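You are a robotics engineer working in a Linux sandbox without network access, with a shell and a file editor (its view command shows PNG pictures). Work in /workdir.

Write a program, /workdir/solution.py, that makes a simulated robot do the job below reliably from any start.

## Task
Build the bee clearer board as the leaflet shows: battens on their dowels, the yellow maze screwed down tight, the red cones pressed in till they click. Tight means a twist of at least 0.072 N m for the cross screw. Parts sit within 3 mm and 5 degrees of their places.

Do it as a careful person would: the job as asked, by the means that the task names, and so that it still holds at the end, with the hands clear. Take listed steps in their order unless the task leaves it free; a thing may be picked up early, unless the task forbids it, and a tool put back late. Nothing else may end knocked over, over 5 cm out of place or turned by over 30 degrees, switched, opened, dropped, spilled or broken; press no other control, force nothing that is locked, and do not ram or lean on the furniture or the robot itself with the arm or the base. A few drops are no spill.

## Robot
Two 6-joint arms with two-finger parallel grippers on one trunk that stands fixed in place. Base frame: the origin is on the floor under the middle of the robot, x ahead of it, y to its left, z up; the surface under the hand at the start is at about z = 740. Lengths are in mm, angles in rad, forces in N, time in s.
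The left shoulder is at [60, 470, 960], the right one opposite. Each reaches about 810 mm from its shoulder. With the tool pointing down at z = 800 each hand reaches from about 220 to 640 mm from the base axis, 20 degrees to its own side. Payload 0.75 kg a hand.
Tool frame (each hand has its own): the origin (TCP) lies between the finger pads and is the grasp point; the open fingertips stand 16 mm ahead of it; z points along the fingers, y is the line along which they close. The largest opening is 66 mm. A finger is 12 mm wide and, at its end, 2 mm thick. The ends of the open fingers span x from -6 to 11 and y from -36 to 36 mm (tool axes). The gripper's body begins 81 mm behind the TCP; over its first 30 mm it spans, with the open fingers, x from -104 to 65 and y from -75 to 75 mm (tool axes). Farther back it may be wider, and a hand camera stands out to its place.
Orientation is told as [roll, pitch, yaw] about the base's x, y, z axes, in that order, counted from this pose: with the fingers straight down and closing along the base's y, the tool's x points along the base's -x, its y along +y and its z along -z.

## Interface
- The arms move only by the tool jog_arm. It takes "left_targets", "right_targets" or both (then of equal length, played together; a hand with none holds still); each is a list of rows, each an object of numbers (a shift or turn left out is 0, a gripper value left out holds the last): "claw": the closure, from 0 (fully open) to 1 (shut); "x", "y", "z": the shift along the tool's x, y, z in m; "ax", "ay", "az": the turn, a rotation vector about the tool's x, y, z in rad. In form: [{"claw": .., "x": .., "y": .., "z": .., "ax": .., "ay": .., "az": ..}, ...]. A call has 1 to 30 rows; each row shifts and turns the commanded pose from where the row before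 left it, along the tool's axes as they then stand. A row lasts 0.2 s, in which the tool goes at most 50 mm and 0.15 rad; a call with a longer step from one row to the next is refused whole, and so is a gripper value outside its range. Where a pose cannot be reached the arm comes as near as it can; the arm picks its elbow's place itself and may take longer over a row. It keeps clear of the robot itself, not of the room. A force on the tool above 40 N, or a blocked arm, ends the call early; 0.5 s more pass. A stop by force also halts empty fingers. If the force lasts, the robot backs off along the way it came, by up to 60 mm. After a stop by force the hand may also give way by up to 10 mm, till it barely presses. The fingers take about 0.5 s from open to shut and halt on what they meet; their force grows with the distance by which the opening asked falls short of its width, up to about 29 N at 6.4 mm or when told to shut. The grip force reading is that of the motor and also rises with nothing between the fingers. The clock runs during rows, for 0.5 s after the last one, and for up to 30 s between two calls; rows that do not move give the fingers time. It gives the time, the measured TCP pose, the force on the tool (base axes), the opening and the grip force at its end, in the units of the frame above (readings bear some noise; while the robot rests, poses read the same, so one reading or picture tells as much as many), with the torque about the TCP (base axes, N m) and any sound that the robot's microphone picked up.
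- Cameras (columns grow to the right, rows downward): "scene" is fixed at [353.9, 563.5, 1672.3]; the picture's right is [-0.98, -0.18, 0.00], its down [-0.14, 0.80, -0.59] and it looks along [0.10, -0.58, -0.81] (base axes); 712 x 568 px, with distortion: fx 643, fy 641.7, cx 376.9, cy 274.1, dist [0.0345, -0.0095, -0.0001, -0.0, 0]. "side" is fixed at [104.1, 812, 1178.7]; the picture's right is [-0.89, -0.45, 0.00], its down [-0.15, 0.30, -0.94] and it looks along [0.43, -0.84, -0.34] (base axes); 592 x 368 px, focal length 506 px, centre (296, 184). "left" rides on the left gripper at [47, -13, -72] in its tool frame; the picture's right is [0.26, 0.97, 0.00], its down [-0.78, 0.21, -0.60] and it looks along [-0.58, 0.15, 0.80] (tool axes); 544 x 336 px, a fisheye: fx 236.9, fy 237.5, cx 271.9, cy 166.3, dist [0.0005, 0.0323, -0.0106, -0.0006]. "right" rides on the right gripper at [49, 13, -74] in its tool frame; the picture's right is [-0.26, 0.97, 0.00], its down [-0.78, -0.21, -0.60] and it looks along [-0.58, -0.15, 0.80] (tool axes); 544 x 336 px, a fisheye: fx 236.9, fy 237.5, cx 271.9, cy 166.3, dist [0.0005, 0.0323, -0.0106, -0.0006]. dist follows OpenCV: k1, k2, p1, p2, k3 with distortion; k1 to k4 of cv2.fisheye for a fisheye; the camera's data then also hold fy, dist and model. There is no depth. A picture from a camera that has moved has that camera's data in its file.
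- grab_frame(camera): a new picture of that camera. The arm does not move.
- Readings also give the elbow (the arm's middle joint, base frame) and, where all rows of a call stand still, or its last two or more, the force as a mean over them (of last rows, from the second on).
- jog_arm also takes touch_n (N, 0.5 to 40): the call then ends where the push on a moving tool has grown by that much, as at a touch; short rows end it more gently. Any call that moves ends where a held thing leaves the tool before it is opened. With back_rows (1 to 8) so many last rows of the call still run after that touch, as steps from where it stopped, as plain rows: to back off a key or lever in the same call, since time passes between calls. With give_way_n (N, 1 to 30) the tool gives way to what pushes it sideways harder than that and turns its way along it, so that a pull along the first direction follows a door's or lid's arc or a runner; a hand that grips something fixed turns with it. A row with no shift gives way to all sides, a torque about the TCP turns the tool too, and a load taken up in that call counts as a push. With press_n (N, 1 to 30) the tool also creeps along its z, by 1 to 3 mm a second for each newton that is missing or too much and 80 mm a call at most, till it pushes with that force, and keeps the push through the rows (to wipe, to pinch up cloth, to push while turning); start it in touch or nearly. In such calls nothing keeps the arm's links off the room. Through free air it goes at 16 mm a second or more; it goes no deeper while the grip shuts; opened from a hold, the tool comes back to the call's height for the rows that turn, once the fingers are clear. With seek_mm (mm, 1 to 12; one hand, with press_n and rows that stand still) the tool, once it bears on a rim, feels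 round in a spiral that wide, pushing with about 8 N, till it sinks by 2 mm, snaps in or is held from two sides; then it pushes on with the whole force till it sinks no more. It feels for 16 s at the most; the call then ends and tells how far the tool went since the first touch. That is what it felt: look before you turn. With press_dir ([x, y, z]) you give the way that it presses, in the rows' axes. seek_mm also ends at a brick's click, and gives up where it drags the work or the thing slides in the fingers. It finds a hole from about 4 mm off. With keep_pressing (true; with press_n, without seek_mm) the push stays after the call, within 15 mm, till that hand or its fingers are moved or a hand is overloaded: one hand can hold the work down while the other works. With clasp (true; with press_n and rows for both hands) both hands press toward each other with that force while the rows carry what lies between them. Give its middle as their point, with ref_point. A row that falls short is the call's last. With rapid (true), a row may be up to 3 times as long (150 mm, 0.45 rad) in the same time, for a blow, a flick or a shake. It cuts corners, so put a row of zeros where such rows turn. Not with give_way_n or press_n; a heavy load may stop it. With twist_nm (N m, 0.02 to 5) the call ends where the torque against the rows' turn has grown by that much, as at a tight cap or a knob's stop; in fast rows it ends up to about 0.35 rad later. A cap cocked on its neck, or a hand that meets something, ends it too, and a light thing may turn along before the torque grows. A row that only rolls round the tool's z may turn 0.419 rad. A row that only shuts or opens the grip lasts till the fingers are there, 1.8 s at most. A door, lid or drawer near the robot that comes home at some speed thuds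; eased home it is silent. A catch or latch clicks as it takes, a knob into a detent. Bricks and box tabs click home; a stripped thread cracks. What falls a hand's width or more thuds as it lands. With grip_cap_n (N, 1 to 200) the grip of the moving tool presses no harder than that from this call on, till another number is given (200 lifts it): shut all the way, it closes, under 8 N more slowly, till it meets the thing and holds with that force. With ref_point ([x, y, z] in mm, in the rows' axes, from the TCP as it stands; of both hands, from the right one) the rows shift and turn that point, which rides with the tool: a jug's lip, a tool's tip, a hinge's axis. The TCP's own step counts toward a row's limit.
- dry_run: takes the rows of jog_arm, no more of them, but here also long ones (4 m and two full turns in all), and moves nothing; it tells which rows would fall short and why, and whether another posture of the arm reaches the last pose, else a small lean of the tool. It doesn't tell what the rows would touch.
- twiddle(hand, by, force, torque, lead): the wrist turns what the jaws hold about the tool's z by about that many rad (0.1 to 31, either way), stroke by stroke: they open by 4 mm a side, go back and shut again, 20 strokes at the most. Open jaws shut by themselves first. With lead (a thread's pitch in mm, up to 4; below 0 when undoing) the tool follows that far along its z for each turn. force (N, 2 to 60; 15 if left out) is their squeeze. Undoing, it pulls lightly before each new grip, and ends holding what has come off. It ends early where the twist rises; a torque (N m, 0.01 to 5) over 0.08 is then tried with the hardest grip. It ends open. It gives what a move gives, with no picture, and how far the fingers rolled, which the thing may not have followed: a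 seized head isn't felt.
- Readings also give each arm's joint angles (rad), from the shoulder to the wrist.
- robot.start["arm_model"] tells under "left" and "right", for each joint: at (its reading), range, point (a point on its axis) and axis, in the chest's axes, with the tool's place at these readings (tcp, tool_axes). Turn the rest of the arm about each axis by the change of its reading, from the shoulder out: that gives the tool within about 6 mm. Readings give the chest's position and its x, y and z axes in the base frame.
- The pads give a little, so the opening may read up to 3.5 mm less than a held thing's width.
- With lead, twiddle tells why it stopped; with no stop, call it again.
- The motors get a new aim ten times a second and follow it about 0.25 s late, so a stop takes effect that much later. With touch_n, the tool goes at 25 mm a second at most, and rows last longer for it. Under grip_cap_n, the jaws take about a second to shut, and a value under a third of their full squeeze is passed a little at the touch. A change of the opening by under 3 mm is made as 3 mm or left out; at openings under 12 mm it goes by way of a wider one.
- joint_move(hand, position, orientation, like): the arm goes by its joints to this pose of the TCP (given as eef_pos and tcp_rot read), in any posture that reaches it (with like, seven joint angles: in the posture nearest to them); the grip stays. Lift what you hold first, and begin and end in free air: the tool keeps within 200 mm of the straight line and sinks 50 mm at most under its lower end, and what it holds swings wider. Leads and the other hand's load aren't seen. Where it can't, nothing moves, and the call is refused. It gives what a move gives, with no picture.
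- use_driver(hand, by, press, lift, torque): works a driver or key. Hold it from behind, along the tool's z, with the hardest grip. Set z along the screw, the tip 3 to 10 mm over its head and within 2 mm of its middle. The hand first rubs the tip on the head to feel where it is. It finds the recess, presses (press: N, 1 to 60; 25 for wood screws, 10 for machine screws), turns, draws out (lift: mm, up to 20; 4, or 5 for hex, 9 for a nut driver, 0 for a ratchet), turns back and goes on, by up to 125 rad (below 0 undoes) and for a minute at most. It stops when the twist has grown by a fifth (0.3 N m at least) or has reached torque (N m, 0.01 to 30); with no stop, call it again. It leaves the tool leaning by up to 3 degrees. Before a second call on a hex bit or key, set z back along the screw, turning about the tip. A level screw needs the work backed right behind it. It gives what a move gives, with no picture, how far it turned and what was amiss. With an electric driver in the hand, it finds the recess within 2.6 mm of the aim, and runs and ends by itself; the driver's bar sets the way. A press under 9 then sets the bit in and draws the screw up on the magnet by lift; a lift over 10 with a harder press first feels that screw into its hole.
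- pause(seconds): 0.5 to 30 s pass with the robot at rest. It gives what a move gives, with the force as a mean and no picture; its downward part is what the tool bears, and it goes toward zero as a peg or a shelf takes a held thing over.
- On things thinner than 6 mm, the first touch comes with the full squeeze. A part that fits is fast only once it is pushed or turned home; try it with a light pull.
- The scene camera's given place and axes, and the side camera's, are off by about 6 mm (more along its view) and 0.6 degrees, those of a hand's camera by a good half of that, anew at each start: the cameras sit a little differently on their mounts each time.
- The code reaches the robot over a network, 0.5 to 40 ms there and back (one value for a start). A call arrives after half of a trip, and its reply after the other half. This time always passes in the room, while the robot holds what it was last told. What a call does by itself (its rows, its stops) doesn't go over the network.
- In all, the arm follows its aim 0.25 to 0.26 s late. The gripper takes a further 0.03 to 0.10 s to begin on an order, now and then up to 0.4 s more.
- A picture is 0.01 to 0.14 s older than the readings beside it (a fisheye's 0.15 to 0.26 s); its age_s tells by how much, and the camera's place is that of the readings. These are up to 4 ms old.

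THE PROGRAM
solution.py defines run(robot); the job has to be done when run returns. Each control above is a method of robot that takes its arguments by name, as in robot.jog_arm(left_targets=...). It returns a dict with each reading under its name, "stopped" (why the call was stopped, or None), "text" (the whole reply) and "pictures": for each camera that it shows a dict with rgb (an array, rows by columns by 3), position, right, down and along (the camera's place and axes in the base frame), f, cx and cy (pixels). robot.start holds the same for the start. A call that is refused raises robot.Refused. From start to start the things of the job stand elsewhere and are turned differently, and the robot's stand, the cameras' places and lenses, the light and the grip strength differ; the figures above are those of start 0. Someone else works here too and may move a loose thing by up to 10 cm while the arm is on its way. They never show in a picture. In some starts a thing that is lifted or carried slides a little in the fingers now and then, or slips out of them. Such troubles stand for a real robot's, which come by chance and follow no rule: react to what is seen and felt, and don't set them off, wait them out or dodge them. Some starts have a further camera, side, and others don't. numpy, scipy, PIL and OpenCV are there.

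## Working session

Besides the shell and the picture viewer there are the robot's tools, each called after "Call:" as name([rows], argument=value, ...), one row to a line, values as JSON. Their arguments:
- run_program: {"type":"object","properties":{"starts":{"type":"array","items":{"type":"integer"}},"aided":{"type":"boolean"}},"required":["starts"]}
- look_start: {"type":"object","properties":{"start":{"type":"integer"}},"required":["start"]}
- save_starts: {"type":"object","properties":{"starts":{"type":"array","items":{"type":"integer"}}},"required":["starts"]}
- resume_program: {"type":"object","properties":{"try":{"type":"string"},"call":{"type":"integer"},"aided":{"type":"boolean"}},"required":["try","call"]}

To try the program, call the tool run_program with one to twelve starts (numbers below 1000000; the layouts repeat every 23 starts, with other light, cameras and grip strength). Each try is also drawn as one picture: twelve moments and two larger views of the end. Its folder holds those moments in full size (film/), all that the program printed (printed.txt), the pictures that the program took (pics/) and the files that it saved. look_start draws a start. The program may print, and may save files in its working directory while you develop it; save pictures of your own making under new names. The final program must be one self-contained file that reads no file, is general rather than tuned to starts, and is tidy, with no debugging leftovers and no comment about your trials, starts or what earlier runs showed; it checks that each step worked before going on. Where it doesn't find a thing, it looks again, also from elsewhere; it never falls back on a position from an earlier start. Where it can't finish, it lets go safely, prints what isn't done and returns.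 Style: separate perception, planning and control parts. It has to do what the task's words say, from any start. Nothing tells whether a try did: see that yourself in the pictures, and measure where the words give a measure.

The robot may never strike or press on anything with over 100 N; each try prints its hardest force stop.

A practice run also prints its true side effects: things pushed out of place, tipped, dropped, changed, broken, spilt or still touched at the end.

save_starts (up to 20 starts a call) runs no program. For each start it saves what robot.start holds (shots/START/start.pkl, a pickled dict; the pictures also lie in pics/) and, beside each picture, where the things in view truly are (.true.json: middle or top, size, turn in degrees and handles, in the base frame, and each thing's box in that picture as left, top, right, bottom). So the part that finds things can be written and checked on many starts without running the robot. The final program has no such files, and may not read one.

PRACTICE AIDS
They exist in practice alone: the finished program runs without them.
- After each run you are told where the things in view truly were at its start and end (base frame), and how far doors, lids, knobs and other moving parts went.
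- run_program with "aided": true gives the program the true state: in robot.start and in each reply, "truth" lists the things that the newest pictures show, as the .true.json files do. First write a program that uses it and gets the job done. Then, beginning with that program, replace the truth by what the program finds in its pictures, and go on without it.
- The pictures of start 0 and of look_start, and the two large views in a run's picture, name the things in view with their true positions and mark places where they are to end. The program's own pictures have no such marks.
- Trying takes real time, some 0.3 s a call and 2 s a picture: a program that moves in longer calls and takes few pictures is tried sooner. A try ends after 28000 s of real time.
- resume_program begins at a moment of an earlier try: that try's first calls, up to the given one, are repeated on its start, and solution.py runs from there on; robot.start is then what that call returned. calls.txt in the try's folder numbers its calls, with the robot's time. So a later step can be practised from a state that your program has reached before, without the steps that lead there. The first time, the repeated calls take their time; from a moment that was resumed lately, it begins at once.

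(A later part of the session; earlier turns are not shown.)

```bash
cd /workdir && cat src/50_plan*
```

```text
# ======================================================================================
# Planning: free room and reach
# ======================================================================================

def box_points(low, high, step):
    """Points on a box's faces."""
    axes = [np.linspace(a, b, int(np.ceil((b - a) / step)) + 1) for a, b in zip(low, high)]
    points = np.stack(np.meshgrid(*axes), -1).reshape(-1, 3)
    return points[(np.isclose(points, low) | np.isclose(points, high)).any(1)]


@functools.cache
def outline_points(shape):
    return np.concatenate([box_points(low, high, 12) for low, high in shape.blocks])


@functools.cache
def hand_points(opening):
    """Points on the hand in the tool's axes, and the room that each of them wants to spare."""
    fingers = np.concatenate(Fingers(opening).hulls(12)[:2] + Fingers(opening).hulls(2)[2:])
    body = np.concatenate([box_points((-32, -75, -111), (32, 75, -81), 18),
                           box_points((-104, -26, -140), (-32, 26, -81), 18),
                           box_points((32, -28, -96), (65, 28, -60), 15),
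                           box_points((-40, -40, -240), (40, 40, -111), 40)])
    return np.concatenate([fingers, body]), np.r_[np.zeros(len(fingers)), np.full(len(body), 6.0)]


class Room:
    """The table top and all that stands on it or next to it."""

    WALL_GAP = 20.0

    def __init__(self):
        self.things = []
        self.front, self.right = 0.0, -1000.0       # the table's edges
        self.trunk = Part(Lump((-400, -700, 0), (188, 700, 838)), pose())

    def of(self, shape):
        return [thing for thing in self.things if thing.shape is shape]

    @staticmethod
    def distances(points, things):
        """How far each point is from the nearest of the things, up to 60; below 0 inside one."""
        gaps = np.full(len(points), 60.0)
        for thing in things:
            local, blocks = apply(inverse(thing.frame), points), thing.shape.blocks
            near = np.all((local > blocks[:, 0].min(0) - 60) & (local < blocks[:, 1].max(0) + 60), 1)
            if near.any():
                beyond = np.maximum(blocks[:, None, 0] - local[near], local[near] - blocks[:, None, 1])
                distances = norm(np.maximum(beyond, 0)) + np.minimum(beyond.max(-1), 0)
                gaps[near] = np.minimum(gaps[near], distances.min(0))
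        return gaps

    def gaps(self, points, ignore=()):
        """How far each point is from the nearest thing or the wall, the table aside."""
        things = [thing for thing in self.things + [self.trunk] if thing not in ignore]
        return np.minimum(self.distances(points, things), points[:, 1] - (self.right - self.WALL_GAP))

    def hand_gap(self, tool, opening, ignore=()):
        points, spare = hand_points(round(opening))
        points = apply(tool, points)
        return (np.minimum(self.gaps(points, ignore), points[:, 2] - TABLE) - spare).min()

    def crowding(self, tool, opening, ignore):
        """The cost of the hand's nearness to things; a light brush is allowed."""
        gap = self.hand_gap(tool, opening, ignore)
        if gap < -3:
            return np.inf
        beside = self.hand_gap(raised(tool, 4), opening, ignore) if gap < 6 else gap
        return max(2.5 - gap, 0) ** 2 / 2 + max(6 - beside, 0) ** 2 / 12

    def on_table(self, points, margin):
        return np.all(points[..., :2] > (self.front + margin, self.right + margin), -1)


class FreeRoom:
    """How much room there is for a part round each point of the table and of the board's top."""

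    CELL = 6.0
    MARKS = np.array([(x, y, 14) for x, y in Board.CONE_HOLES + [(0, 0)]]
                     + [(x, y, 3) for x, y, _ in BOARD.dowels + BOARD.pegs])

    def __init__(self, room, board, part, reserved=()):
        self.corner = np.array([room.front, room.right])
        axes = [np.arange(low, high, self.CELL) for low, high in zip(self.corner, (720, 560))]
        self.points = np.stack(np.meshgrid(*axes, [TABLE], indexing="ij"), -1)[:, :, 0].copy()
        points = self.points.reshape(-1, 3)
        local = apply(inverse(board.frame), points)[:, :2]
        beyond = np.abs(local) - Board.HALF
        outside = norm(np.maximum(beyond, 0)) + np.minimum(beyond.max(1), 0)
        points[outside < 0, 2] += Board.THICK
        others = [thing for thing in room.things if thing not in (part, board)] + list(reserved)
        self.gaps = np.min([np.abs(outside), room.distances(points + 3 * EZ, others),
                            (points[:, :2] - self.corner - (15, 45)).min(1),
                            (norm(local[:, None] - self.MARKS[:, :2]) - self.MARKS[:, 2]).min(1)],
                           0).reshape(self.points.shape[:2])

    def spots(self, radius):
        return self.points[::3, ::3][self.gaps[::3, ::3] > radius]

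    def beds(self, shape):
        """Poses in which a part could lie with room for the fingers round it."""
        if shape is CONE:
            return np.array([lying_cone(spot, heading) for spot in self.spots(38) for heading in circle(12)])
        length, width, _ = shape.blocks[:, 1].max(0)
        spots, beds = self.spots(width + 14), []
        for yaw in circle(24):
            middle_line = spots[:, None] + np.linspace(-1, 1, 13)[:, None] * (length - width / 2) * rot_z(yaw)[:, 0]
            cells = np.moveaxis((middle_line[..., :2] - self.corner) / self.CELL, -1, 0)
            gaps = ndimage.map_coordinates(self.gaps, cells, order=1).min(1)
            beds += [pose(spot, rot_z(yaw)) for spot in spots[gaps > 24]]
        return np.array(beds)


def strain(arm, tools):
    """How ill tool poses suit an arm; infinite for those out of its reach."""
    q, span = arm.model.postures(tools)
    swivel, bend, roll = np.abs(q[..., 3]), q[..., 4], np.abs(q[..., 5])
    excess = np.stack([(span - 553) / 20, (290 - span) / 30, (q[..., 1] - 1.07) / 0.05, (0.6 - bend) / 0.17,
                       (bend - 1.7) / 0.17, (swivel - 0.4) / 0.8, (roll - 2.2) / 0.28], -1)
    return np.where(excess.max(-1) > 2.15, np.inf, np.square(np.maximum(excess, 0)).sum(-1))


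def looking_at(arm, point, distance, turn=0.0, slant=0.0):
    """An easy tool pose from which the hand's camera sees the point, at least so much aslant, or None."""
    outward, sight = rot_z(heading_of(point - arm.shoulder)), unit(np.array([-0.45, 0, 0.9]))
    axes = np.array([outward @ rot_y(-lean) @ rot_z(turn) @ DOWN for lean in deg(np.arange(-20, 50, 5))])
    tools = np.array([pose(point - own @ ((48, 0, -74) + distance * sight), own) for own in axes])
    costs = strain(arm, tools) + 4 * (1 + tools[:, 2, 2])
    costs[(tools[:, 2, 3] < TABLE + 70) | (axes[:, 2] @ sight < -np.cos(slant))] = np.inf
    return tools[costs.argmin()] if np.isfinite(costs.min()) else None


def route(arm, goal, room, load):
    """Joint angles that lead to the goal, with the shoulder lifted on the way as far as is needed."""
    ignore = [] if load is None else [load]

    def gap(q):
        tool = arm.model.tool(q)
        hand = room.hand_gap(tool, arm.opening, ignore)
        if load is None:
            return hand
        points = apply(tool @ load.local, outline_points(load.shape))
        return min(hand, room.gaps(points, ignore).min(), points[:, 2].min() - TABLE)

    steps = 3 + int(np.abs(goal - arm.q) @ (600, 600, 500, 200, 200, 150) / 35)
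    wanted = min(15, gap(arm.q) - 2, gap(goal) - 2) if steps < 6 else 15
    best = (-np.inf, None)
    for lift in (0, 0.03, 0.06, 0.1, 0.15, 0.22, 0.3):
        ends = np.array([arm.q, goal]) - lift * np.eye(6)[1]
        least = min(map(gap, np.linspace(*ends, steps)))
        best = max(best, (least - 20 * lift, lift))
        if least >= wanted:
            break
    return [goal] if best[1] == 0 else [*(np.array([arm.q, goal]) - best[1] * np.eye(6)[1]), goal]


# ======================================================================================
# Planning: grips and moves
# ======================================================================================

Grip = collections.namedtuple("Grip", "tool opening cost")        # the tool in the part's axes
Move = collections.namedtuple("Move", "cost arm grip target")


def fingertips_at(point, axes):
    """The tool pose at which the fingertips' lowest corner is level with the point."""
    corner = 5.5 * abs(axes[2, 0]) * EZ
    return pose(point + corner - axes @ (Fingers.PAD_MIDDLE, 0, Fingers.TIP), axes)


def batten_grips(batten, insets=(44,)):
    """Grips across a batten, with the camera over the nearer end."""
    return [Grip(fingertips_at(rot_z(turn) @ (inset - batten.half, 0, 3.5), tool_axes(turn, deg(lean))),
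                 opening, ((lean - 10) / 18) ** 2 + abs(inset - insets[0]) / 40 + (32 - opening) / 6)
            for turn in (0, np.pi) for lean in range(-30, 51, 10) for inset in insets
            for opening in (32, 26)]


def maze_grips():
    return [Grip(fingertips_at(np.array([x, 0, 2.5]), tool_axes(turn, deg(lean))), 65,
                 (lean / 18) ** 2 + abs(x) / 20)
            for turn in (0, np.pi) for lean in range(-30, 41, 10) for x in (0, -10, 10)]


def screw_grips():
    return [Grip(fingertips_at(-0.8 * EZ, tool_axes(turn, deg(lean))), 20, (lean / 18) ** 2)
            for turn in circle(24) for lean in range(0, 46, 4)]


def standing_cone_grips():
    """Grips from above that bring the fingertips down on the flange."""
    return [Grip(fingertips_at((Cone.FLANGE + 1.0) * EZ, tool_axes(turn, deg(lean))), 44, (lean / 8) ** 2)
            for turn in circle(24) for lean in range(0, 21, 4)]


def lying_cone_grip(turn, lean, roll=0.0, cost=0.0):
    """A grip on the band. With turn pi the camera is on the tip's side."""
    axes = rot_z(roll) @ rot_y(-Cone.LYING_TILT) @ tool_axes(turn, lean)
    return Grip(pose(10.5 * EZ - axes @ Fingers.PAD, axes), 46, cost)


def carrying_cone_grips():
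    return [lying_cone_grip(turn, deg(lean), deg(roll), (lean / 25) ** 2 + (roll / 12) ** 2)
            for turn in (0, np.pi) for lean in range(-40, 51, 10) for roll in range(-30, 31, 10)]


def righting_cone_grips():
    """Grips from the tip's side, so that the cone can be swung upright."""
    return [lying_cone_grip(np.pi, deg(50)), lying_cone_grip(0, deg(-40), cost=1.0)]


def teetering_cone(point, heading, tilt):
    """A cone on its collar's rim, from where it falls upright."""
    axes = rot_z(heading) @ rot_y(tilt)
    return pose(point + Cone.COLLAR * axes[:, 2] + 12.4 * np.sin(tilt) * EZ, axes)


def at_rest(shape, frame):
    """The pose that a part comes to rest in; a teetering cone falls upright."""
    if shape is not CONE or is_lying(frame):
        return frame
    rim = apply(frame, -Cone.COLLAR * EZ)
    return pose(rim + (Cone.COLLAR - 12.4 * np.sin(tilt_of(frame))) * EZ)


def grips_for(shape, frame):
    if shape is CONE:
        return carrying_cone_grips() if is_lying(frame) else standing_cone_grips()
    return batten_grips(SHORT, (98, 72, 44)) if shape is SHORT else maze_grips() if shape is MAZE else screw_grips()


def grip_strains(arm, frames, grips):
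    """For each pose of a part and each grip, how ill it suits the arm."""
    tools = np.array([grip.tool for grip in grips])
    return strain(arm, np.array(frames)[:, None] @ tools) + [grip.cost for grip in grips]


def upright_strain(arms, points):
    """How ill it suits the better arm to reach the points from straight above."""
    return np.min([strain(arm, np.array([fingertips_at(point, tool_axes(heading_of(point - arm.shoulder)))
                                         for point in points])) for arm in arms], 0)


class Planner:
    """Chooses grips, resting places and the board's working place."""

    EASY = 7.0

    def __init__(self, arms, room, board):
        self.arms, self.room, self.board = arms, room, board

    def move(self, part, grips, targets, extra=0.0, start=None, accept=None, arms=None):
        """The easiest way for an arm to take the part to one of the targets, or None.

        Extra adds a cost to each target; accept may turn a target down; start replaces the part's pose.
        """
        arms, targets = arms or self.arms, np.array(targets)
        start = part.frame if start is None else start
        if not len(targets):
            return None
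        costs = np.full((len(arms), len(grips), len(targets)), np.inf)
        for a, arm in enumerate(arms):
            taking = grip_strains(arm, [start], grips)[0]
            for g in np.argsort(taking)[:min(np.isfinite(taking).sum(), 60)]:
                taking[g] += self.room.crowding(start @ grips[g].tool, grips[g].opening, [part])
                if np.isfinite(taking[g]):
                    costs[a, g] = taking[g] + strain(arm, targets @ grips[g].tool) + extra
        best, accepted, weighed = Move(np.inf, None, None, None), {}, 0
        for a, g, t in zip(*np.unravel_index(np.argsort(costs, axis=None), costs.shape)):
            if costs[a, g, t] >= best.cost - 0.2 or weighed > 400 or len(accepted) > 60:
                break
            if accepted.get(t, True):
                weighed += 1
                cost = costs[a, g, t] + self.room.crowding(targets[t] @ grips[g].tool, grips[g].opening, [part])
                if cost < best.cost and t not in accepted:
                    accepted[t] = accept is None or accept(targets[t])
                if cost < best.cost and accepted[t]:
                    best = Move(cost, arms[a], grips[g], targets[t])
        return best if best.arm is not None else None

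    def two_handed(self, batten, target):
        """The cost of taking a long batten to a target by both ends, and each arm's grip."""
        cost, chosen = 0.0, {}
        for arm in self.arms:
            side = np.sign(arm.shoulder[1] * batten.frame[1, 0])
            own = [grip for grip in batten_grips(LONG, (44, 28, 70, 110)) if grip.tool[0, 3] * side > 0]
            move = self.move(batten, own, [target], arms=[arm])
            if move is None:
                return np.inf, None
            cost, chosen[arm] = cost + move.cost, move.grip
        return cost, chosen

    def ride(self, batten):
        """Where a long batten can lie on the board while that is moved."""
        def cost(place):
            frame = self.board.frame @ place
            gap = self.room.gaps(apply(frame, outline_points(LONG)), [batten, self.board]).min()
            return self.two_handed(batten, frame)[0] + abs(place[0, 3]) / 25 + 50 * (gap < 5)

        return self.board.frame @ min((pose((x, y, 0)) for x in (0, 35, -35, 70, 105) for y in (45, 55)), key=cost)

    def raking(self, part):
        """A stroke of the shut fingers that hooks the far side of a long part and swings that end nearer.

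        Gives the arm and its tool's poses, or None.
        """
        half, outline = part.shape.blocks[:, 1, 0].max(), outline_points(part.shape)
        best = (np.inf, None)
        for arm, end, swing in itertools.product(self.arms, (1, -1), deg([50, 35, 20])):
            far = np.sign(part.frame[:3, 1] @ (part.frame[:3, 3] - arm.shoulder))
            pivot = -0.35 * half * end * EX
            frames = [part.frame @ pose(pivot, rot_z(-end * far * angle)) @ pose(-pivot)
                      for angle in np.linspace(0, swing, 5)]
            if any(self.room.gaps(apply(frame, outline), [part] + self.room.of(BLOCK)).min() < 0 for frame in frames[1:]):
                continue
            afterwards = grip_strains(arm, frames[-1:], grips_for(part.shape, part.frame)).min()
            for turn, lean in itertools.product(deg([0, 30, -30, 90, -90]), deg(np.arange(10, 50, 5))):
                hook = np.array([end * (half - 24), far * (24 + 12 * np.tan(lean)), 2.5])
                axes = rot_z(heading_of(apply(part.frame, hook) - arm.shoulder)) @ rot_y(-lean) @ tool_axes(turn)
                tools = np.array([fingertips_at(apply(frame, hook), axes) for frame in frames])
                cost = strain(arm, tools).max() + min(afterwards, 20) + 1 / swing
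                if cost < best[0]:
                    cost += max(self.room.crowding(tool, 0, [part] * (k > 0)) for k, tool in enumerate(tools))
                    best = min(best, (cost, (arm, tools)), key=lambda pair: pair[0])
        note("rake", best[0])  # DEV
        return best[1]

    def fitting(self, part, slot, start=None):
        """The move that takes a part straight to its slot, or None."""
        targets = self.board.frame @ slot.seats @ pose(Screw.STANDING * EZ * (part.shape is SCREW))
        return self.move(part, grips_for(part.shape, pose()), targets, start=start)

    def _fitting_strain(self, slot, frames):
        """Roughly how hard it is to take a part from each of these poses to its slot."""
        grips, costs = grips_for(slot.shape, pose()), []
        for arm in self.arms:
            seating = grip_strains(arm, self.board.frame @ slot.seats, grips).min(0)
            easy = np.argsort(seating)[:16]
            costs.append((grip_strains(arm, frames, [grips[g] for g in easy]) + seating[easy]).min(1))
        return np.min(costs, 0)

    def _nearby(self, part, frames, costs, count):
        """The cheapest of the poses and their costs, the way there included."""
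        costs = costs + norm(frames[:, :3, 3] - part.frame[:3, 3]) / 150
        best = np.argsort(costs)[:min(count, np.isfinite(costs).sum())]
        return frames[best], costs[best]

    def relay(self, part, slot):
        """A move to a place from which the part can be fitted, or None."""
        free = FreeRoom(self.room, self.board, part)
        beds = free.beds(part.shape) if part.shape is not CONE else np.array(
            [pose(spot + Cone.COLLAR * EZ, rot_z(yaw)) for spot in free.spots(28) for yaw in circle(6)])
        if not len(beds):
            return None

        def can_be_fitted(bed):
            then = self.fitting(part, slot, bed)
            return then is not None and then.cost < self.EASY

        beds, costs = self._nearby(part, beds, self._fitting_strain(slot, beds), 900)
        return self.move(part, grips_for(part.shape, part.frame), beds, costs, accept=can_be_fitted)

    def righting(self, cone, slot, reserved=()):
        """The next move for a lying cone: upright, best within the slot's reach, or to where that can be done."""
        free = FreeRoom(self.room, self.board, cone, reserved)
        spots = free.spots(28)
        if not len(spots):
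            return None
        standing = np.array([pose(spot + Cone.COLLAR * EZ) for spot in spots])
        onward = upright_strain(self.arms, spots)
        if slot is not None:
            onward = np.minimum(onward + 3, self._fitting_strain(slot, standing))

        def swing(start):
            extra = onward + norm(spots - start[:3, 3]) / 150
            best = np.argsort(extra)[:20]
            targets = [teetering_cone(spot, heading, deg(16)) for spot in spots[best] for heading in circle(18)]
            return self.move(cone, righting_cone_grips(), targets, np.repeat(extra[best], 18), start)

        def can_be_righted(bed):
            then = swing(bed)
            return then is not None and then.cost < onward.min() + 6

        direct, beds = swing(cone.frame), free.beds(CONE)
        if not len(beds) or direct is not None and direct.cost < onward.min() + 7:
            return direct
        ease = np.min([grip_strains(arm, beds, righting_cone_grips()).min(1) for arm in self.arms], 0)
        beds, costs = self._nearby(cone, beds, ease, 600)
        return self.move(cone, carrying_cone_grips(), beds, costs, accept=can_be_righted) or direct

    def clearing(self, part, reserved):
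        """A move that takes a part out of reserved room, or None."""
        move = self.righting(part, None, reserved) if part.shape is CONE and is_lying(part.frame) else None
        free = FreeRoom(self.room, self.board, part, reserved)
        beds = free.beds(part.shape) if is_lying(part.frame) or part.shape is not CONE else np.array(
            [pose(spot + Cone.COLLAR * EZ, rot_z(yaw)) for spot in free.spots(28) for yaw in circle(6)])
        if move is not None or not len(beds):
            return move
        return self.move(part, grips_for(part.shape, part.frame), *self._nearby(part, beds, 0.0, 900))

    def board_way(self, place):
        """The room that the board and the fingers on it need on the way to a place."""
        twist = twist_between(self.board.frame, place)
        middles = [0] + [batten.local[0, 3] for batten in self.room.of(LONG) if batten.carrier is self.board]
        outline = Lump((min(middles) - 270, -115, -9), (max(middles) + 270, 128, 40))
        return [Part(outline, nudged(self.board.frame, share * twist)) for share in np.linspace(0, 1, 7)]

    def intruders(self, way):
        """The things on the table that stand in a way."""
        def intrudes(thing):
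            points = apply(thing.frame, outline_points(thing.shape))
            return self.room.distances(points, way).min() < min(self.room.distances(points, way[:1]).min() - 2, 0)

        return [thing for thing in self.room.things if self.board not in (thing, thing.carrier) and intrudes(thing)]

    def working_place(self):
        """Where the board is to lie so that the arms reach all of it."""
        places = np.array([flat_pose(x, y, TABLE + Board.THICK, np.pi / 2)
                           for x in self.room.front + np.arange(97, 200, 12) for y in np.arange(-200, 30, 12)])
        costs = norm(places[:, :3, 3] - self.board.frame[:3, 3]) / 250
        screws = [screw.frame[:3, 3] for screw in self.room.of(SCREW)]
        fetcher = min(self.arms, key=lambda arm: sum(norm(screw - arm.shoulder) for screw in screws))
        for slot in SLOTS:
            seats = places @ slot.seats[0]
            if slot.shape is LONG:
                for arm in self.arms:
                    own = [grip for grip in batten_grips(LONG) if grip.tool[0, 3] * arm.shoulder[1] > 0]
                    costs += grip_strains(arm, seats, own).min(1)
            elif slot.shape in (SCREW, CONE):
                costs += upright_strain(self.arms, seats[:, :3, 3]) * (2 if slot.shape is SCREW else 1)
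            if slot.shape is SCREW:
                costs += grip_strains(fetcher, seats, screw_grips()).min(1)
        least, best = np.inf, self.board.frame
        for index in np.argsort(costs):
            if costs[index] >= least:
                break
            inside = [thing.shape for thing in self.intruders(self.board_way(places[index]))]
            cost = costs[index] + sum(1.5 if shape in (SHORT, MAZE, CONE) else 50 for shape in inside
                                      if shape is not LONG)
            if cost < least:
                least, best = cost, places[index]
        note("place", best[:2, 3], least)  # DEV
        return best
```

```bash
cd /workdir && cat src/70_hands.py src/75_screws.py
```

```text
# ======================================================================================
# Control: taking, carrying and fitting parts
# ======================================================================================

class Hold:
    """A part in one hand or in both, with each tool's pose in the part's axes."""

    def __init__(self, part, grips):
        self.part, self.arms, self.origin = part, list(grips), part.frame
        self.grips = {arm: grip.tool for arm, grip in grips.items()}
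        self.opening = min(grip.opening for grip in grips.values())
        self.widths = {arm: arm.opening for arm in grips}
        part.carrier, part.seat = self.arms[0], None
        self.regrip(self.arms[0], self.grips[self.arms[0]])

    def regrip(self, arm, grip):
        self.grips[arm] = grip
        self.part.local = inverse(self.grips[self.arms[0]])

    def expected(self, arm):
        """The part's pose by this hand's grip, and in line with the other hand if that holds it too."""
        frame, pivot = arm.tool @ inverse(self.grips[arm]), apply(arm.tool, Fingers.PAD)
        for other in set(self.arms) - {arm}:
            assumed, actual = (unit(apply(tool, Fingers.PAD) - pivot) for tool in (frame @ self.grips[other], other.tool))
            frame = pose(pivot, rot(cross(assumed, actual))) @ shifted(frame, -pivot)
        return frame

    def tools(self, frame):
        """The tools' poses that bring the part to this pose."""
        return {arm: frame @ grip for arm, grip in self.grips.items()}

    def slipped(self):
        return [arm for arm, width in self.widths.items() if arm.opening < 0.55 * width]


def all_raised(tools, height):
    return {arm: raised(tool, height) for arm, tool in tools.items()}


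class Hands:
    """The basic things that the hands do with parts."""

    HOVER, LIFT, CARRYING_SPEED = 38.0, 32.0, 0.7

    def __init__(self, rig, room, sight):
        self.rig, self.room, self.sight, self.board = rig, room, sight, sight.board
        self.hold = None

    def travel(self, arm, tool, opening=None):
        """Takes a tool to a pose, over whatever is in the way."""
        load = self.hold.part if self.hold and arm in self.hold.arms else None
        stations = route(arm, arm.joints_for(tool), self.room, load)
        self.rig.swing_through(arm, stations, self.CARRYING_SPEED if load else 1.0, opening=opening)
        note("travel", len(stations), twist_between(tool, arm.tool) * [1, 1, 1, 1e3, 1e3, 1e3])  # DEV

    def rise(self, arms, height):
        self.rig.glide({arm: raised(arm.tool, height) for arm in arms})

    def park(self, arm):
        """Moves a hand up and aside, out of the other's way."""
        rest = pose(arm.shoulder * (0, 0.9, 0) + (370, 0, 960), DOWN)
        if norm(arm.tool[:3, 3] - rest[:3, 3]) > 30:
            self.travel(arm, rest)

    def make_room_for(self, arms):
        for arm in self.rig.arms.values():
            if arm not in arms:
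                self.park(arm)

    def reach_round(self, part, grips):
        """Brings open fingers round a part, having looked at it from close by."""
        self.make_room_for(grips)
        expected = {arm: part.frame @ grip.tool for arm, grip in grips.items()}
        for arm, grip in grips.items():
            self.travel(arm, raised(expected[arm], self.HOVER), grip.opening)
        goals = {arm: self.sight.locate(arm, self.rig.look(arm), part) @ grip.tool for arm, grip in grips.items()}
        if any(norm(arm.misses(goal, [np.zeros(3)])[0, :2]) > 3 for arm, goal in goals.items()):
            self.rig.glide(all_raised(goals, 24))
        self.rig.glide(all_raised(goals, 7))
        self.rig.glide(goals, free=False)
        self.rig.settle(goals, 1.1, 1.1, tries=4)
        note("reached", [twist_between(arm.tool, goal) * [1, 1, 1, 1e3, 1e3, 1e3] for arm, goal in goals.items()])  # DEV

    def shut_on(self, arms, shape):
        self.rig.set_opening(arms, 0, grip_cap_n=20 if shape is CONE else 200)
        note("shut", [arm.opening for arm in arms], [self.rig.reply[a.hand + "_gripper_force"] for a in arms])  # DEV
        if not all(shape.GRIPPED[0] < arm.opening < shape.GRIPPED[1] for arm in arms):
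            raise Mishap(f"the fingers did not close on the {shape.name}")

    def take(self, part, grips):
        self.reach_round(part, grips)
        self.shut_on(grips, part.shape)
        self.hold = Hold(part, grips)
        self.rise(grips, self.LIFT)
        self.check_hold()

    def check_hold(self):
        if self.hold.slipped():
            raise Mishap(f"the {self.hold.part.shape.name} slipped from the fingers")

    def carry(self, frame):
        """Takes the held part to a pose."""
        tools = self.hold.tools(frame)
        if len(tools) == 1:
            self.travel(*tools.popitem())
        else:
            start = self.hold.part.frame
            height = max(start[2, 3], frame[2, 3], TABLE + Board.THICK + Board.DOWEL_HEIGHT + 14)
            for station in (raised(start, height - start[2, 3]), raised(frame, height - frame[2, 3])):
                self.rig.glide(self.hold.tools(station), self.CARRYING_SPEED)
            self.rig.glide(tools)
        self.check_hold()

    def release(self):
        """Opens the fingers and draws them up."""
        hold, self.hold = self.hold, None
        hold.part.ride(self.board if resting_height(hold.part.frame[:3, 3], self.board) > TABLE else None)
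        self.rig.set_opening(hold.arms, hold.opening)
        self.rise(hold.arms, self.HOVER)

    def put_down(self, frame):
        """Sets the held part down at a pose and lets go of it."""
        hold = self.hold
        self.carry(raised(frame, 22))
        for arm in hold.arms:
            self.sight.held(arm, self.rig.look(arm), hold)
        self.rig.glide(hold.tools(raised(frame, 6)))
        self.rig.glide(hold.tools(raised(frame, -0.7)), free=False)
        note("put", twist_between(frame, hold.part.frame) * [1, 1, 1, 1e3, 1e3, 1e3])  # DEV
        self.release()
        hold.part.frame = at_rest(hold.part.shape, frame)
        self.sight.board_was_touched()

    def let_go(self):
        """Frees the hands after a mishap; a part that is still held is put back."""
        hold = self.hold
        with contextlib.suppress(Mishap):
            if hold is not None and not hold.slipped():
                self.rig.glide({arm: raised(arm.tool, 25) for arm in hold.arms})
                self.put_down(hold.origin)
        with contextlib.suppress(Mishap):
            if self.hold is not None and len(hold.slipped()) < len(hold.arms):
                height = resting_height(hold.part.frame[:3, 3], self.board) + 26
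                self.rig.glide({arm: raised(arm.tool, min(height - arm.tool[2, 3], 0))
                                for arm in hold.arms if arm not in hold.slipped()}, 0.3, free=False)
        if self.hold is not None:
            self.hold = None
            hold.part.ride(None)
        for arm in self.rig.arms.values():
            self.rig.set_opening([arm], min(arm.opening + 14, Fingers.WIDEST))
            if arm.tool[2, 3] < TABLE + 80:
                with contextlib.suppress(Mishap):
                    self.rise([arm], 45)
        self.sight.board_was_touched()

    def rake(self, part, arm, tools):
        """Leads the shut fingers along a stroke behind a part, having looked at it from close by."""
        self.make_room_for([arm])
        self.travel(arm, raised(tools[0], self.HOVER), 40)
        planned = inverse(part.frame)
        tools = self.sight.locate(arm, self.rig.look(arm), part) @ planned @ tools
        self.rig.glide({arm: raised(tools[0], 16)}, opening=0, grip_cap_n=10)
        self.rig.glide({arm: tools[0]}, 0.5, free=False)
        self.rig.settle({arm: tools[0]}, 3.0, 1.5, tries=3)
        self.rig.trace(arm, tools[1:], 4)
        self.rise([arm], self.HOVER)

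    def pull_board(self, batten, grips, place):
        """Slides the board to a place by a batten that sits on its dowels."""
        self.reach_round(batten, grips)
        self.shut_on(grips, LONG)
        shift = place @ inverse(self.board.frame)
        self.rig.glide({arm: shift @ arm.tool for arm in grips}, 0.3, free=False)
        self.board.frame = place
        self.sight.calibration.board_may_have_moved(4, 0.015)
        self.rig.set_opening(grips, min(grip.opening for grip in grips.values()))
        self.rise(grips, self.HOVER)
        for arm in grips:
            self.sight.board_in(arm, self.rig.look(arm))

    def _press_in(self, arm):
        """Presses on what is held, harder step by step. Tells whether it clicked."""
        start = arm.q
        with contextlib.suppress(Mishap):
            for force in (12, 17, 22, 26, 30, 34, 38):
                if self.rig.clicked:
                    break
                self.rig.swing({arm: arm.pressing(start, -force * EZ)}, free=False)
                note("press", force, arm.tool[:3, 3], arm.force, self.rig.clicked)  # DEV
        self.rig.swing({arm: arm.q}, free=False)
        return self.rig.clicked

    def _aim(self, seat):
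        """Looks at the held part and the board. Returns the tools' poses that seat the part."""
        hold, goals = self.hold, {}
        for arm in hold.arms:
            view = self.rig.look(arm)
            self.sight.held(arm, view, hold)
            goals[arm] = self.sight.board_in(arm, view) @ seat @ hold.grips[arm]
        return goals

    def _mating_points(self):
        """For each hand the points of the held part that it has to aim, in its tool's axes."""
        points = {arm: apply(inverse(grip), self.hold.part.shape.holes) for arm, grip in self.hold.grips.items()}
        if len(points) == 1:
            return points
        return {arm: own[[norm(own).argmin()]] for arm, own in points.items()}

    def _offsets(self, goals):
        """For each hand where its mating points are, counted from where the goals have them."""
        return {arm: -arm.misses(goals[arm], points) for arm, points in self._mating_points().items()}

    def height_over(self, goals):
        return max(offsets[:, 2].mean() for offsets in self._offsets(goals).values())

    def peck(self, mouths, attempt):
        """Dips the held part into its holes by the shoulders alone, which keep their line.

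        Mouths are the tools' poses at which it just enters. Later attempts aim ever more beside them.
        """
        beside = 0.45 * np.sqrt(max(attempt - 1, 0)) * rot_z(2.4 * attempt)[:, 0]
        mouths, points = {arm: shifted(mouth, beside) for arm, mouth in mouths.items()}, self._mating_points()
        speeds = {arm: carried(arm.tool[:3, 3], apply(arm.tool, own).mean(0))[:3] @ arm.kinematics.jacobian(arm.q)[:, 1]
                  for arm, own in points.items()}
        way = np.mean([speed / speed[2] for speed in speeds.values()], 0)
        self.rig.glide({arm: shifted(mouth, 2.8 * way) for arm, mouth in mouths.items()})
        for _ in range(5):
            heights = {arm: own[:, 2].mean() for arm, own in self._offsets(mouths).items()
                       if norm(own - own[:, 2:] * way).max() > 0.45 or not 1.2 < own[:, 2].mean() < 4.5}
            if not heights:
                break
            self.rig.swing({arm: arm.correction(shifted(mouths[arm], np.clip(height, 1.8, 4) * way), points[arm])
                            for arm, height in heights.items()})
        before = self._offsets(mouths)
        self.rig.swing({arm: arm.q - np.eye(6)[1] * (own[:, 2].mean() + 3) / speeds[arm][2]
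                        for arm, own in before.items()}, free=False)
        note("peck", [own - own[:, 2:] * way for own in before.values()], list(self._offsets(mouths).values()))  # DEV

    def mate(self, seat, depth):
        """Lowers the held part onto its seat on the board; it has to slide in by depth, a cone till it clicks."""
        hold = self.hold
        self.carry(raised(self.board.frame @ seat, depth + 14))
        goals, self.rig.clicked = self._aim(seat), False
        for attempt in range(9):
            self.rig.glide(all_raised(goals, depth + 4))
            goals = self._aim(seat)
            self.peck(all_raised(goals, depth), attempt)
            self.rig.glide(all_raised(goals, depth - 7), 0.1, free=False)
            note("down", list(self._offsets(goals).values()), [a.force for a in hold.arms])  # DEV
            self.sight.board_was_touched()
            self.check_hold()
            if hold.part.shape is CONE:
                if self.height_over(goals) < depth - 1.3 and self._press_in(hold.arms[0]) or self.rig.clicked:
                    return
            elif self.height_over(goals) < depth - 3:
                self.rig.glide(all_raised(goals, -2), 0.15, free=False)
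                note("home", list(self._offsets(goals).values()), [a.force for a in hold.arms])  # DEV
                return
            self.rig.glide(all_raised(goals, depth + 8))
            self.check_hold()
        raise Mishap(f"the {hold.part.shape.name} does not go onto its seat")

    def lap_in(self, seat):
        """Lays a short batten in between the long ones, and nudges it along till it drops on its dowels.

        Its shoulders have less play than a hand can aim for. So it is first brought in a little
        inside its seat, where the long battens stand at full height and guide the shoulders.
        """
        hold, (arm,) = self.hold, self.hold.arms
        camera = hold.grips[arm] @ arm.model.mount
        near, far = sorted(SHORT.holes, key=lambda hole: norm(hole - camera[:3, 3]))
        along, outward = unit(far - near), np.sign(seat[0, 3]) * seat[0, :3]

        def offset(ahead, out, near_up, far_up):
            turn = rot(cross(along, (far_up - near_up) * EZ) / norm(far - near))
            return pose(near + ahead * along + out * outward + near_up * EZ - turn @ near, turn)

        def tool(*offsets):
            return seated @ offset(*offsets) @ hold.grips[arm]

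        def state():  # DEV
            m = apply(inverse(seated) @ arm.tool @ inverse(hold.grips[arm]), np.array([near, far])) - (near, far)  # DEV
            return np.c_[m @ along, m @ outward, m[:, 2]], arm.force  # DEV

        for attempt in range(4):
            self.carry(self.board.frame @ seat @ offset(0, 27, 28, 28))
            seated = self._aim(seat)[arm] @ inverse(hold.grips[arm])
            self.rig.trace(arm, [tool(3.5, -5, 27, 33), tool(3.5, -5, 22, 31)])
            self.rig.settle({arm: tool(3.5, -5, 22, 31)}, 1.2, 1.5, self._mating_points(), 3)
            note("over", state())  # DEV
            self.rig.trace(arm, [tool(3.5, -5, 13, 23), tool(-3, -5, 13, 23), tool(-3, -5, 11, 11), tool(-1.5, -5, 8, 7)], 4)
            note("landed", state())  # DEV
            self.sight.board_was_touched()
            self.check_hold()
            if (apply(inverse(seated) @ hold.part.frame, SHORT.holes) - SHORT.holes)[:, 2].max() < 12.5:
                self.rig.set_opening([arm], SHORT.WIDTH + 4)
                self.rig.trace(arm, [tool(0, out, up, up) for out, up in
                                     ((-3, 8), (1, 7), (4.5, 6), (0, 5), (-4.5, 4), (0, 3), (5.5, 3), (0, 2), (-4, 2), (0, 1))], 4)
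                note("home", state())  # DEV
                return
            self.rig.glide({arm: tool(0, -5, 28, 28)})
        raise Mishap("the short batten does not go between the long ones")


# ======================================================================================
# Control: setting and tightening screws
# ======================================================================================

class Screwing:
    """Sets screws into the maze and turns them home between the fingertips."""

    LONG_STROKE, SHORT_STROKE, LAST_STROKE, ROW_ROLL = 5.0, 2.4, 1.2, 0.4
    SEATING_TWIST, ASIDE = 0.04, 2.0

    def __init__(self, hands):
        self.hands, self.rig, self.sight = hands, hands.rig, hands.sight
        self.seated = self.proud = None     # of the screw that is being turned

    def insert(self, seat):
        """Lets the held screw down into its hole and leaves it standing there."""
        hold, (arm,) = self.hands.hold, self.hands.hold.arms
        seated = self.hands.board.frame @ seat

        def tip_at(offset):
            return hold.tools(shifted(seated, offset + Screw.LENGTH * EZ))

        # The shiny tip shows by its colour against the plain yellow between the maze's holes.
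        sight = (tip_at(0)[arm] @ arm.model.mount)[:3, 3] - seated[:3, 3]
        aside = 5 * EZ + 10 * sight * (1, 1, 0) / sight[2] - 13.5 * np.sign(seat[0, 3]) * self.hands.board.frame[:3, 0]
        self.hands.carry(shifted(seated, aside + (Screw.LENGTH + 12) * EZ))
        for attempt in range(24):
            if attempt % 3 == 0:
                self.rig.glide(tip_at(aside))
                self.rig.settle(tip_at(aside), 2.0, 2.0, tries=3)
                view = self.rig.look(arm)
                with contextlib.suppress(Mishap):
                    seated = self.sight.screw_seat(arm, view, seat)
                self.sight.held(arm, view, hold)
                self.rig.glide(tip_at(6 * EZ))
            self.hands.peck(tip_at(0), attempt)
            if self.hands.height_over(tip_at(0)) < -1.8:
                for depth in (6, 9):
                    self.rig.glide(tip_at(-depth * EZ), free=False)
                    note("down", self.hands.height_over(tip_at(0)), arm.force)  # DEV
                self.hands.check_hold()
                if self.hands.height_over(tip_at(0)) < -5:
                    note("in", self.rig.look(arm))  # DEV
                    self.hands.release()
                    hold.part.seat, hold.part.local = seat, raised(seat, Screw.STANDING)
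                    return
            self.hands.rise([arm], 5 - self.hands.height_over(tip_at(0)))
            self.hands.check_hold()
        raise Mishap("the screw does not go into its hole")

    def drive(self, screw):
        """Turns a standing screw down till it bears, and then tight."""
        arm = min(self.rig.arms.values(), key=lambda arm: upright_strain([arm], [screw.frame[:3, 3]])[0])
        self.hands.make_room_for([arm])
        self.seated, self.proud = self.hands.board.frame @ screw.seat, screw.local[2, 3] - screw.seat[2, 3]
        self.hands.travel(arm, self._over(arm, 30, self.LONG_STROKE), 32)
        for count in range(20):
            stroke = self.LONG_STROKE if self.proud > 0.9 else self.SHORT_STROKE
            self._grip(arm, screw, max(self.proud - 1, 0.4), stroke, 0.0, look=count % 3 == 0)
            bears = self._turn(arm, stroke, 0.0, twist_nm=self.SEATING_TWIST)
            self.proud -= stroke / (2 * np.pi) * Screw.PITCH
            screw.local = raised(screw.seat, max(self.proud, 0))
            if bears and self.proud < 1.8 or self.proud < -1.0:
                break
        else:
            raise Mishap("the screw does not come down")
        # The pads hold more twist in a quick stroke than in a slow one.
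        self.proud = 0.0
        for count in range(6):
            self._grip(arm, screw, 0.4, self.LAST_STROKE, self.ASIDE, look=count % 2 == 0)
            self._turn(arm, self.LAST_STROKE, self.ASIDE)
        self.hands.rise([arm], self.hands.HOVER)

    def _over(self, arm, height, stroke, aside=0.0):
        """The tool's pose before a stroke, with the head so far aside along the pads."""
        axes = tool_axes(heading_of(self.seated[:3, 3] - arm.shoulder) + stroke / 2)
        return pose(self.seated[:3, 3] + (Fingers.TIP + height) * EZ - aside * axes[:, 0], axes)

    def _look(self, arm, screw, stroke):
        """Sees where the screw is, and how far it has still to go."""
        self.rig.glide({arm: raised(arm.tool, self.seated[2, 3] + Fingers.TIP + 15 - arm.tool[2, 3])}, opening=32)
        self.rig.swing({arm: arm.joints_for(self._over(arm, 15, stroke))})
        view = self.rig.look(arm)
        self.seated = self.sight.screw_seat(arm, view, screw.seat)
        seen = self.sight.standing_proud(view, screw, self.seated, max(self.proud, 0))
        note("proud", seen, self.proud)  # DEV
        if abs(seen - self.proud) > 1.3 and self.proud != 0:
            self.proud = (self.proud + seen) / 2
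        self.rig.glide({arm: self._over(arm, max(self.proud, 0) + 3, stroke)}, opening=18)

    def _grip(self, arm, screw, height, stroke, aside, look):
        """Shuts the fingertips on the head, with the wrist wound back for a stroke."""
        for attempt in range(4):
            if look or attempt:
                self._look(arm, screw, stroke)
            start = self._over(arm, height - 0.4 * attempt, stroke, aside)
            turn_back = arm.joints_for(start)[5] - arm.q[5]
            if abs(turn_back) > 0.3:
                self._roll(arm, turn_back, 0.0)
            self.rig.glide({arm: start}, free=False)
            self.rig.settle({arm: start}, 0.9, 0.7, tries=3)
            note("grip", twist_between(arm.tool, start)[:3])  # DEV
            with contextlib.suppress(Mishap):
                return self.hands.shut_on([arm], SCREW)
            self.rig.set_opening([arm], 18)
        raise Mishap("the fingers do not get hold of the screw's head")

    def _turn(self, arm, angle, aside, **options):
        """Turns the gripped head and lets go of it. Tells whether the twist ended the stroke."""
        roll = arm.q[5]  # DEV
        stopped = self._roll(arm, angle, aside, **options)
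        note("stroke", arm.q[5] - roll, arm.opening, (stopped or "")[:70])  # DEV
        self.rig.set_opening([arm], 18)
        return stopped is not None and "torque grew" in stopped

    def _roll(self, arm, angle, aside, **options):
        """Rolls the tool quickly round a line that runs so far aside of its own axis."""
        pivot = arm.kinematics.forward(arm.aim) @ pose(aside * EX)
        angles = np.linspace(0, angle, int(np.ceil(abs(angle) / self.ROW_ROLL - 1e-6)) + 1)[1:]
        aims = [arm.kinematics.postures(pivot @ pose(axes=rot_z(a)) @ pose(-aside * EX))[0] for a in angles]
        return self.rig.send({arm: aims}, **options)
```

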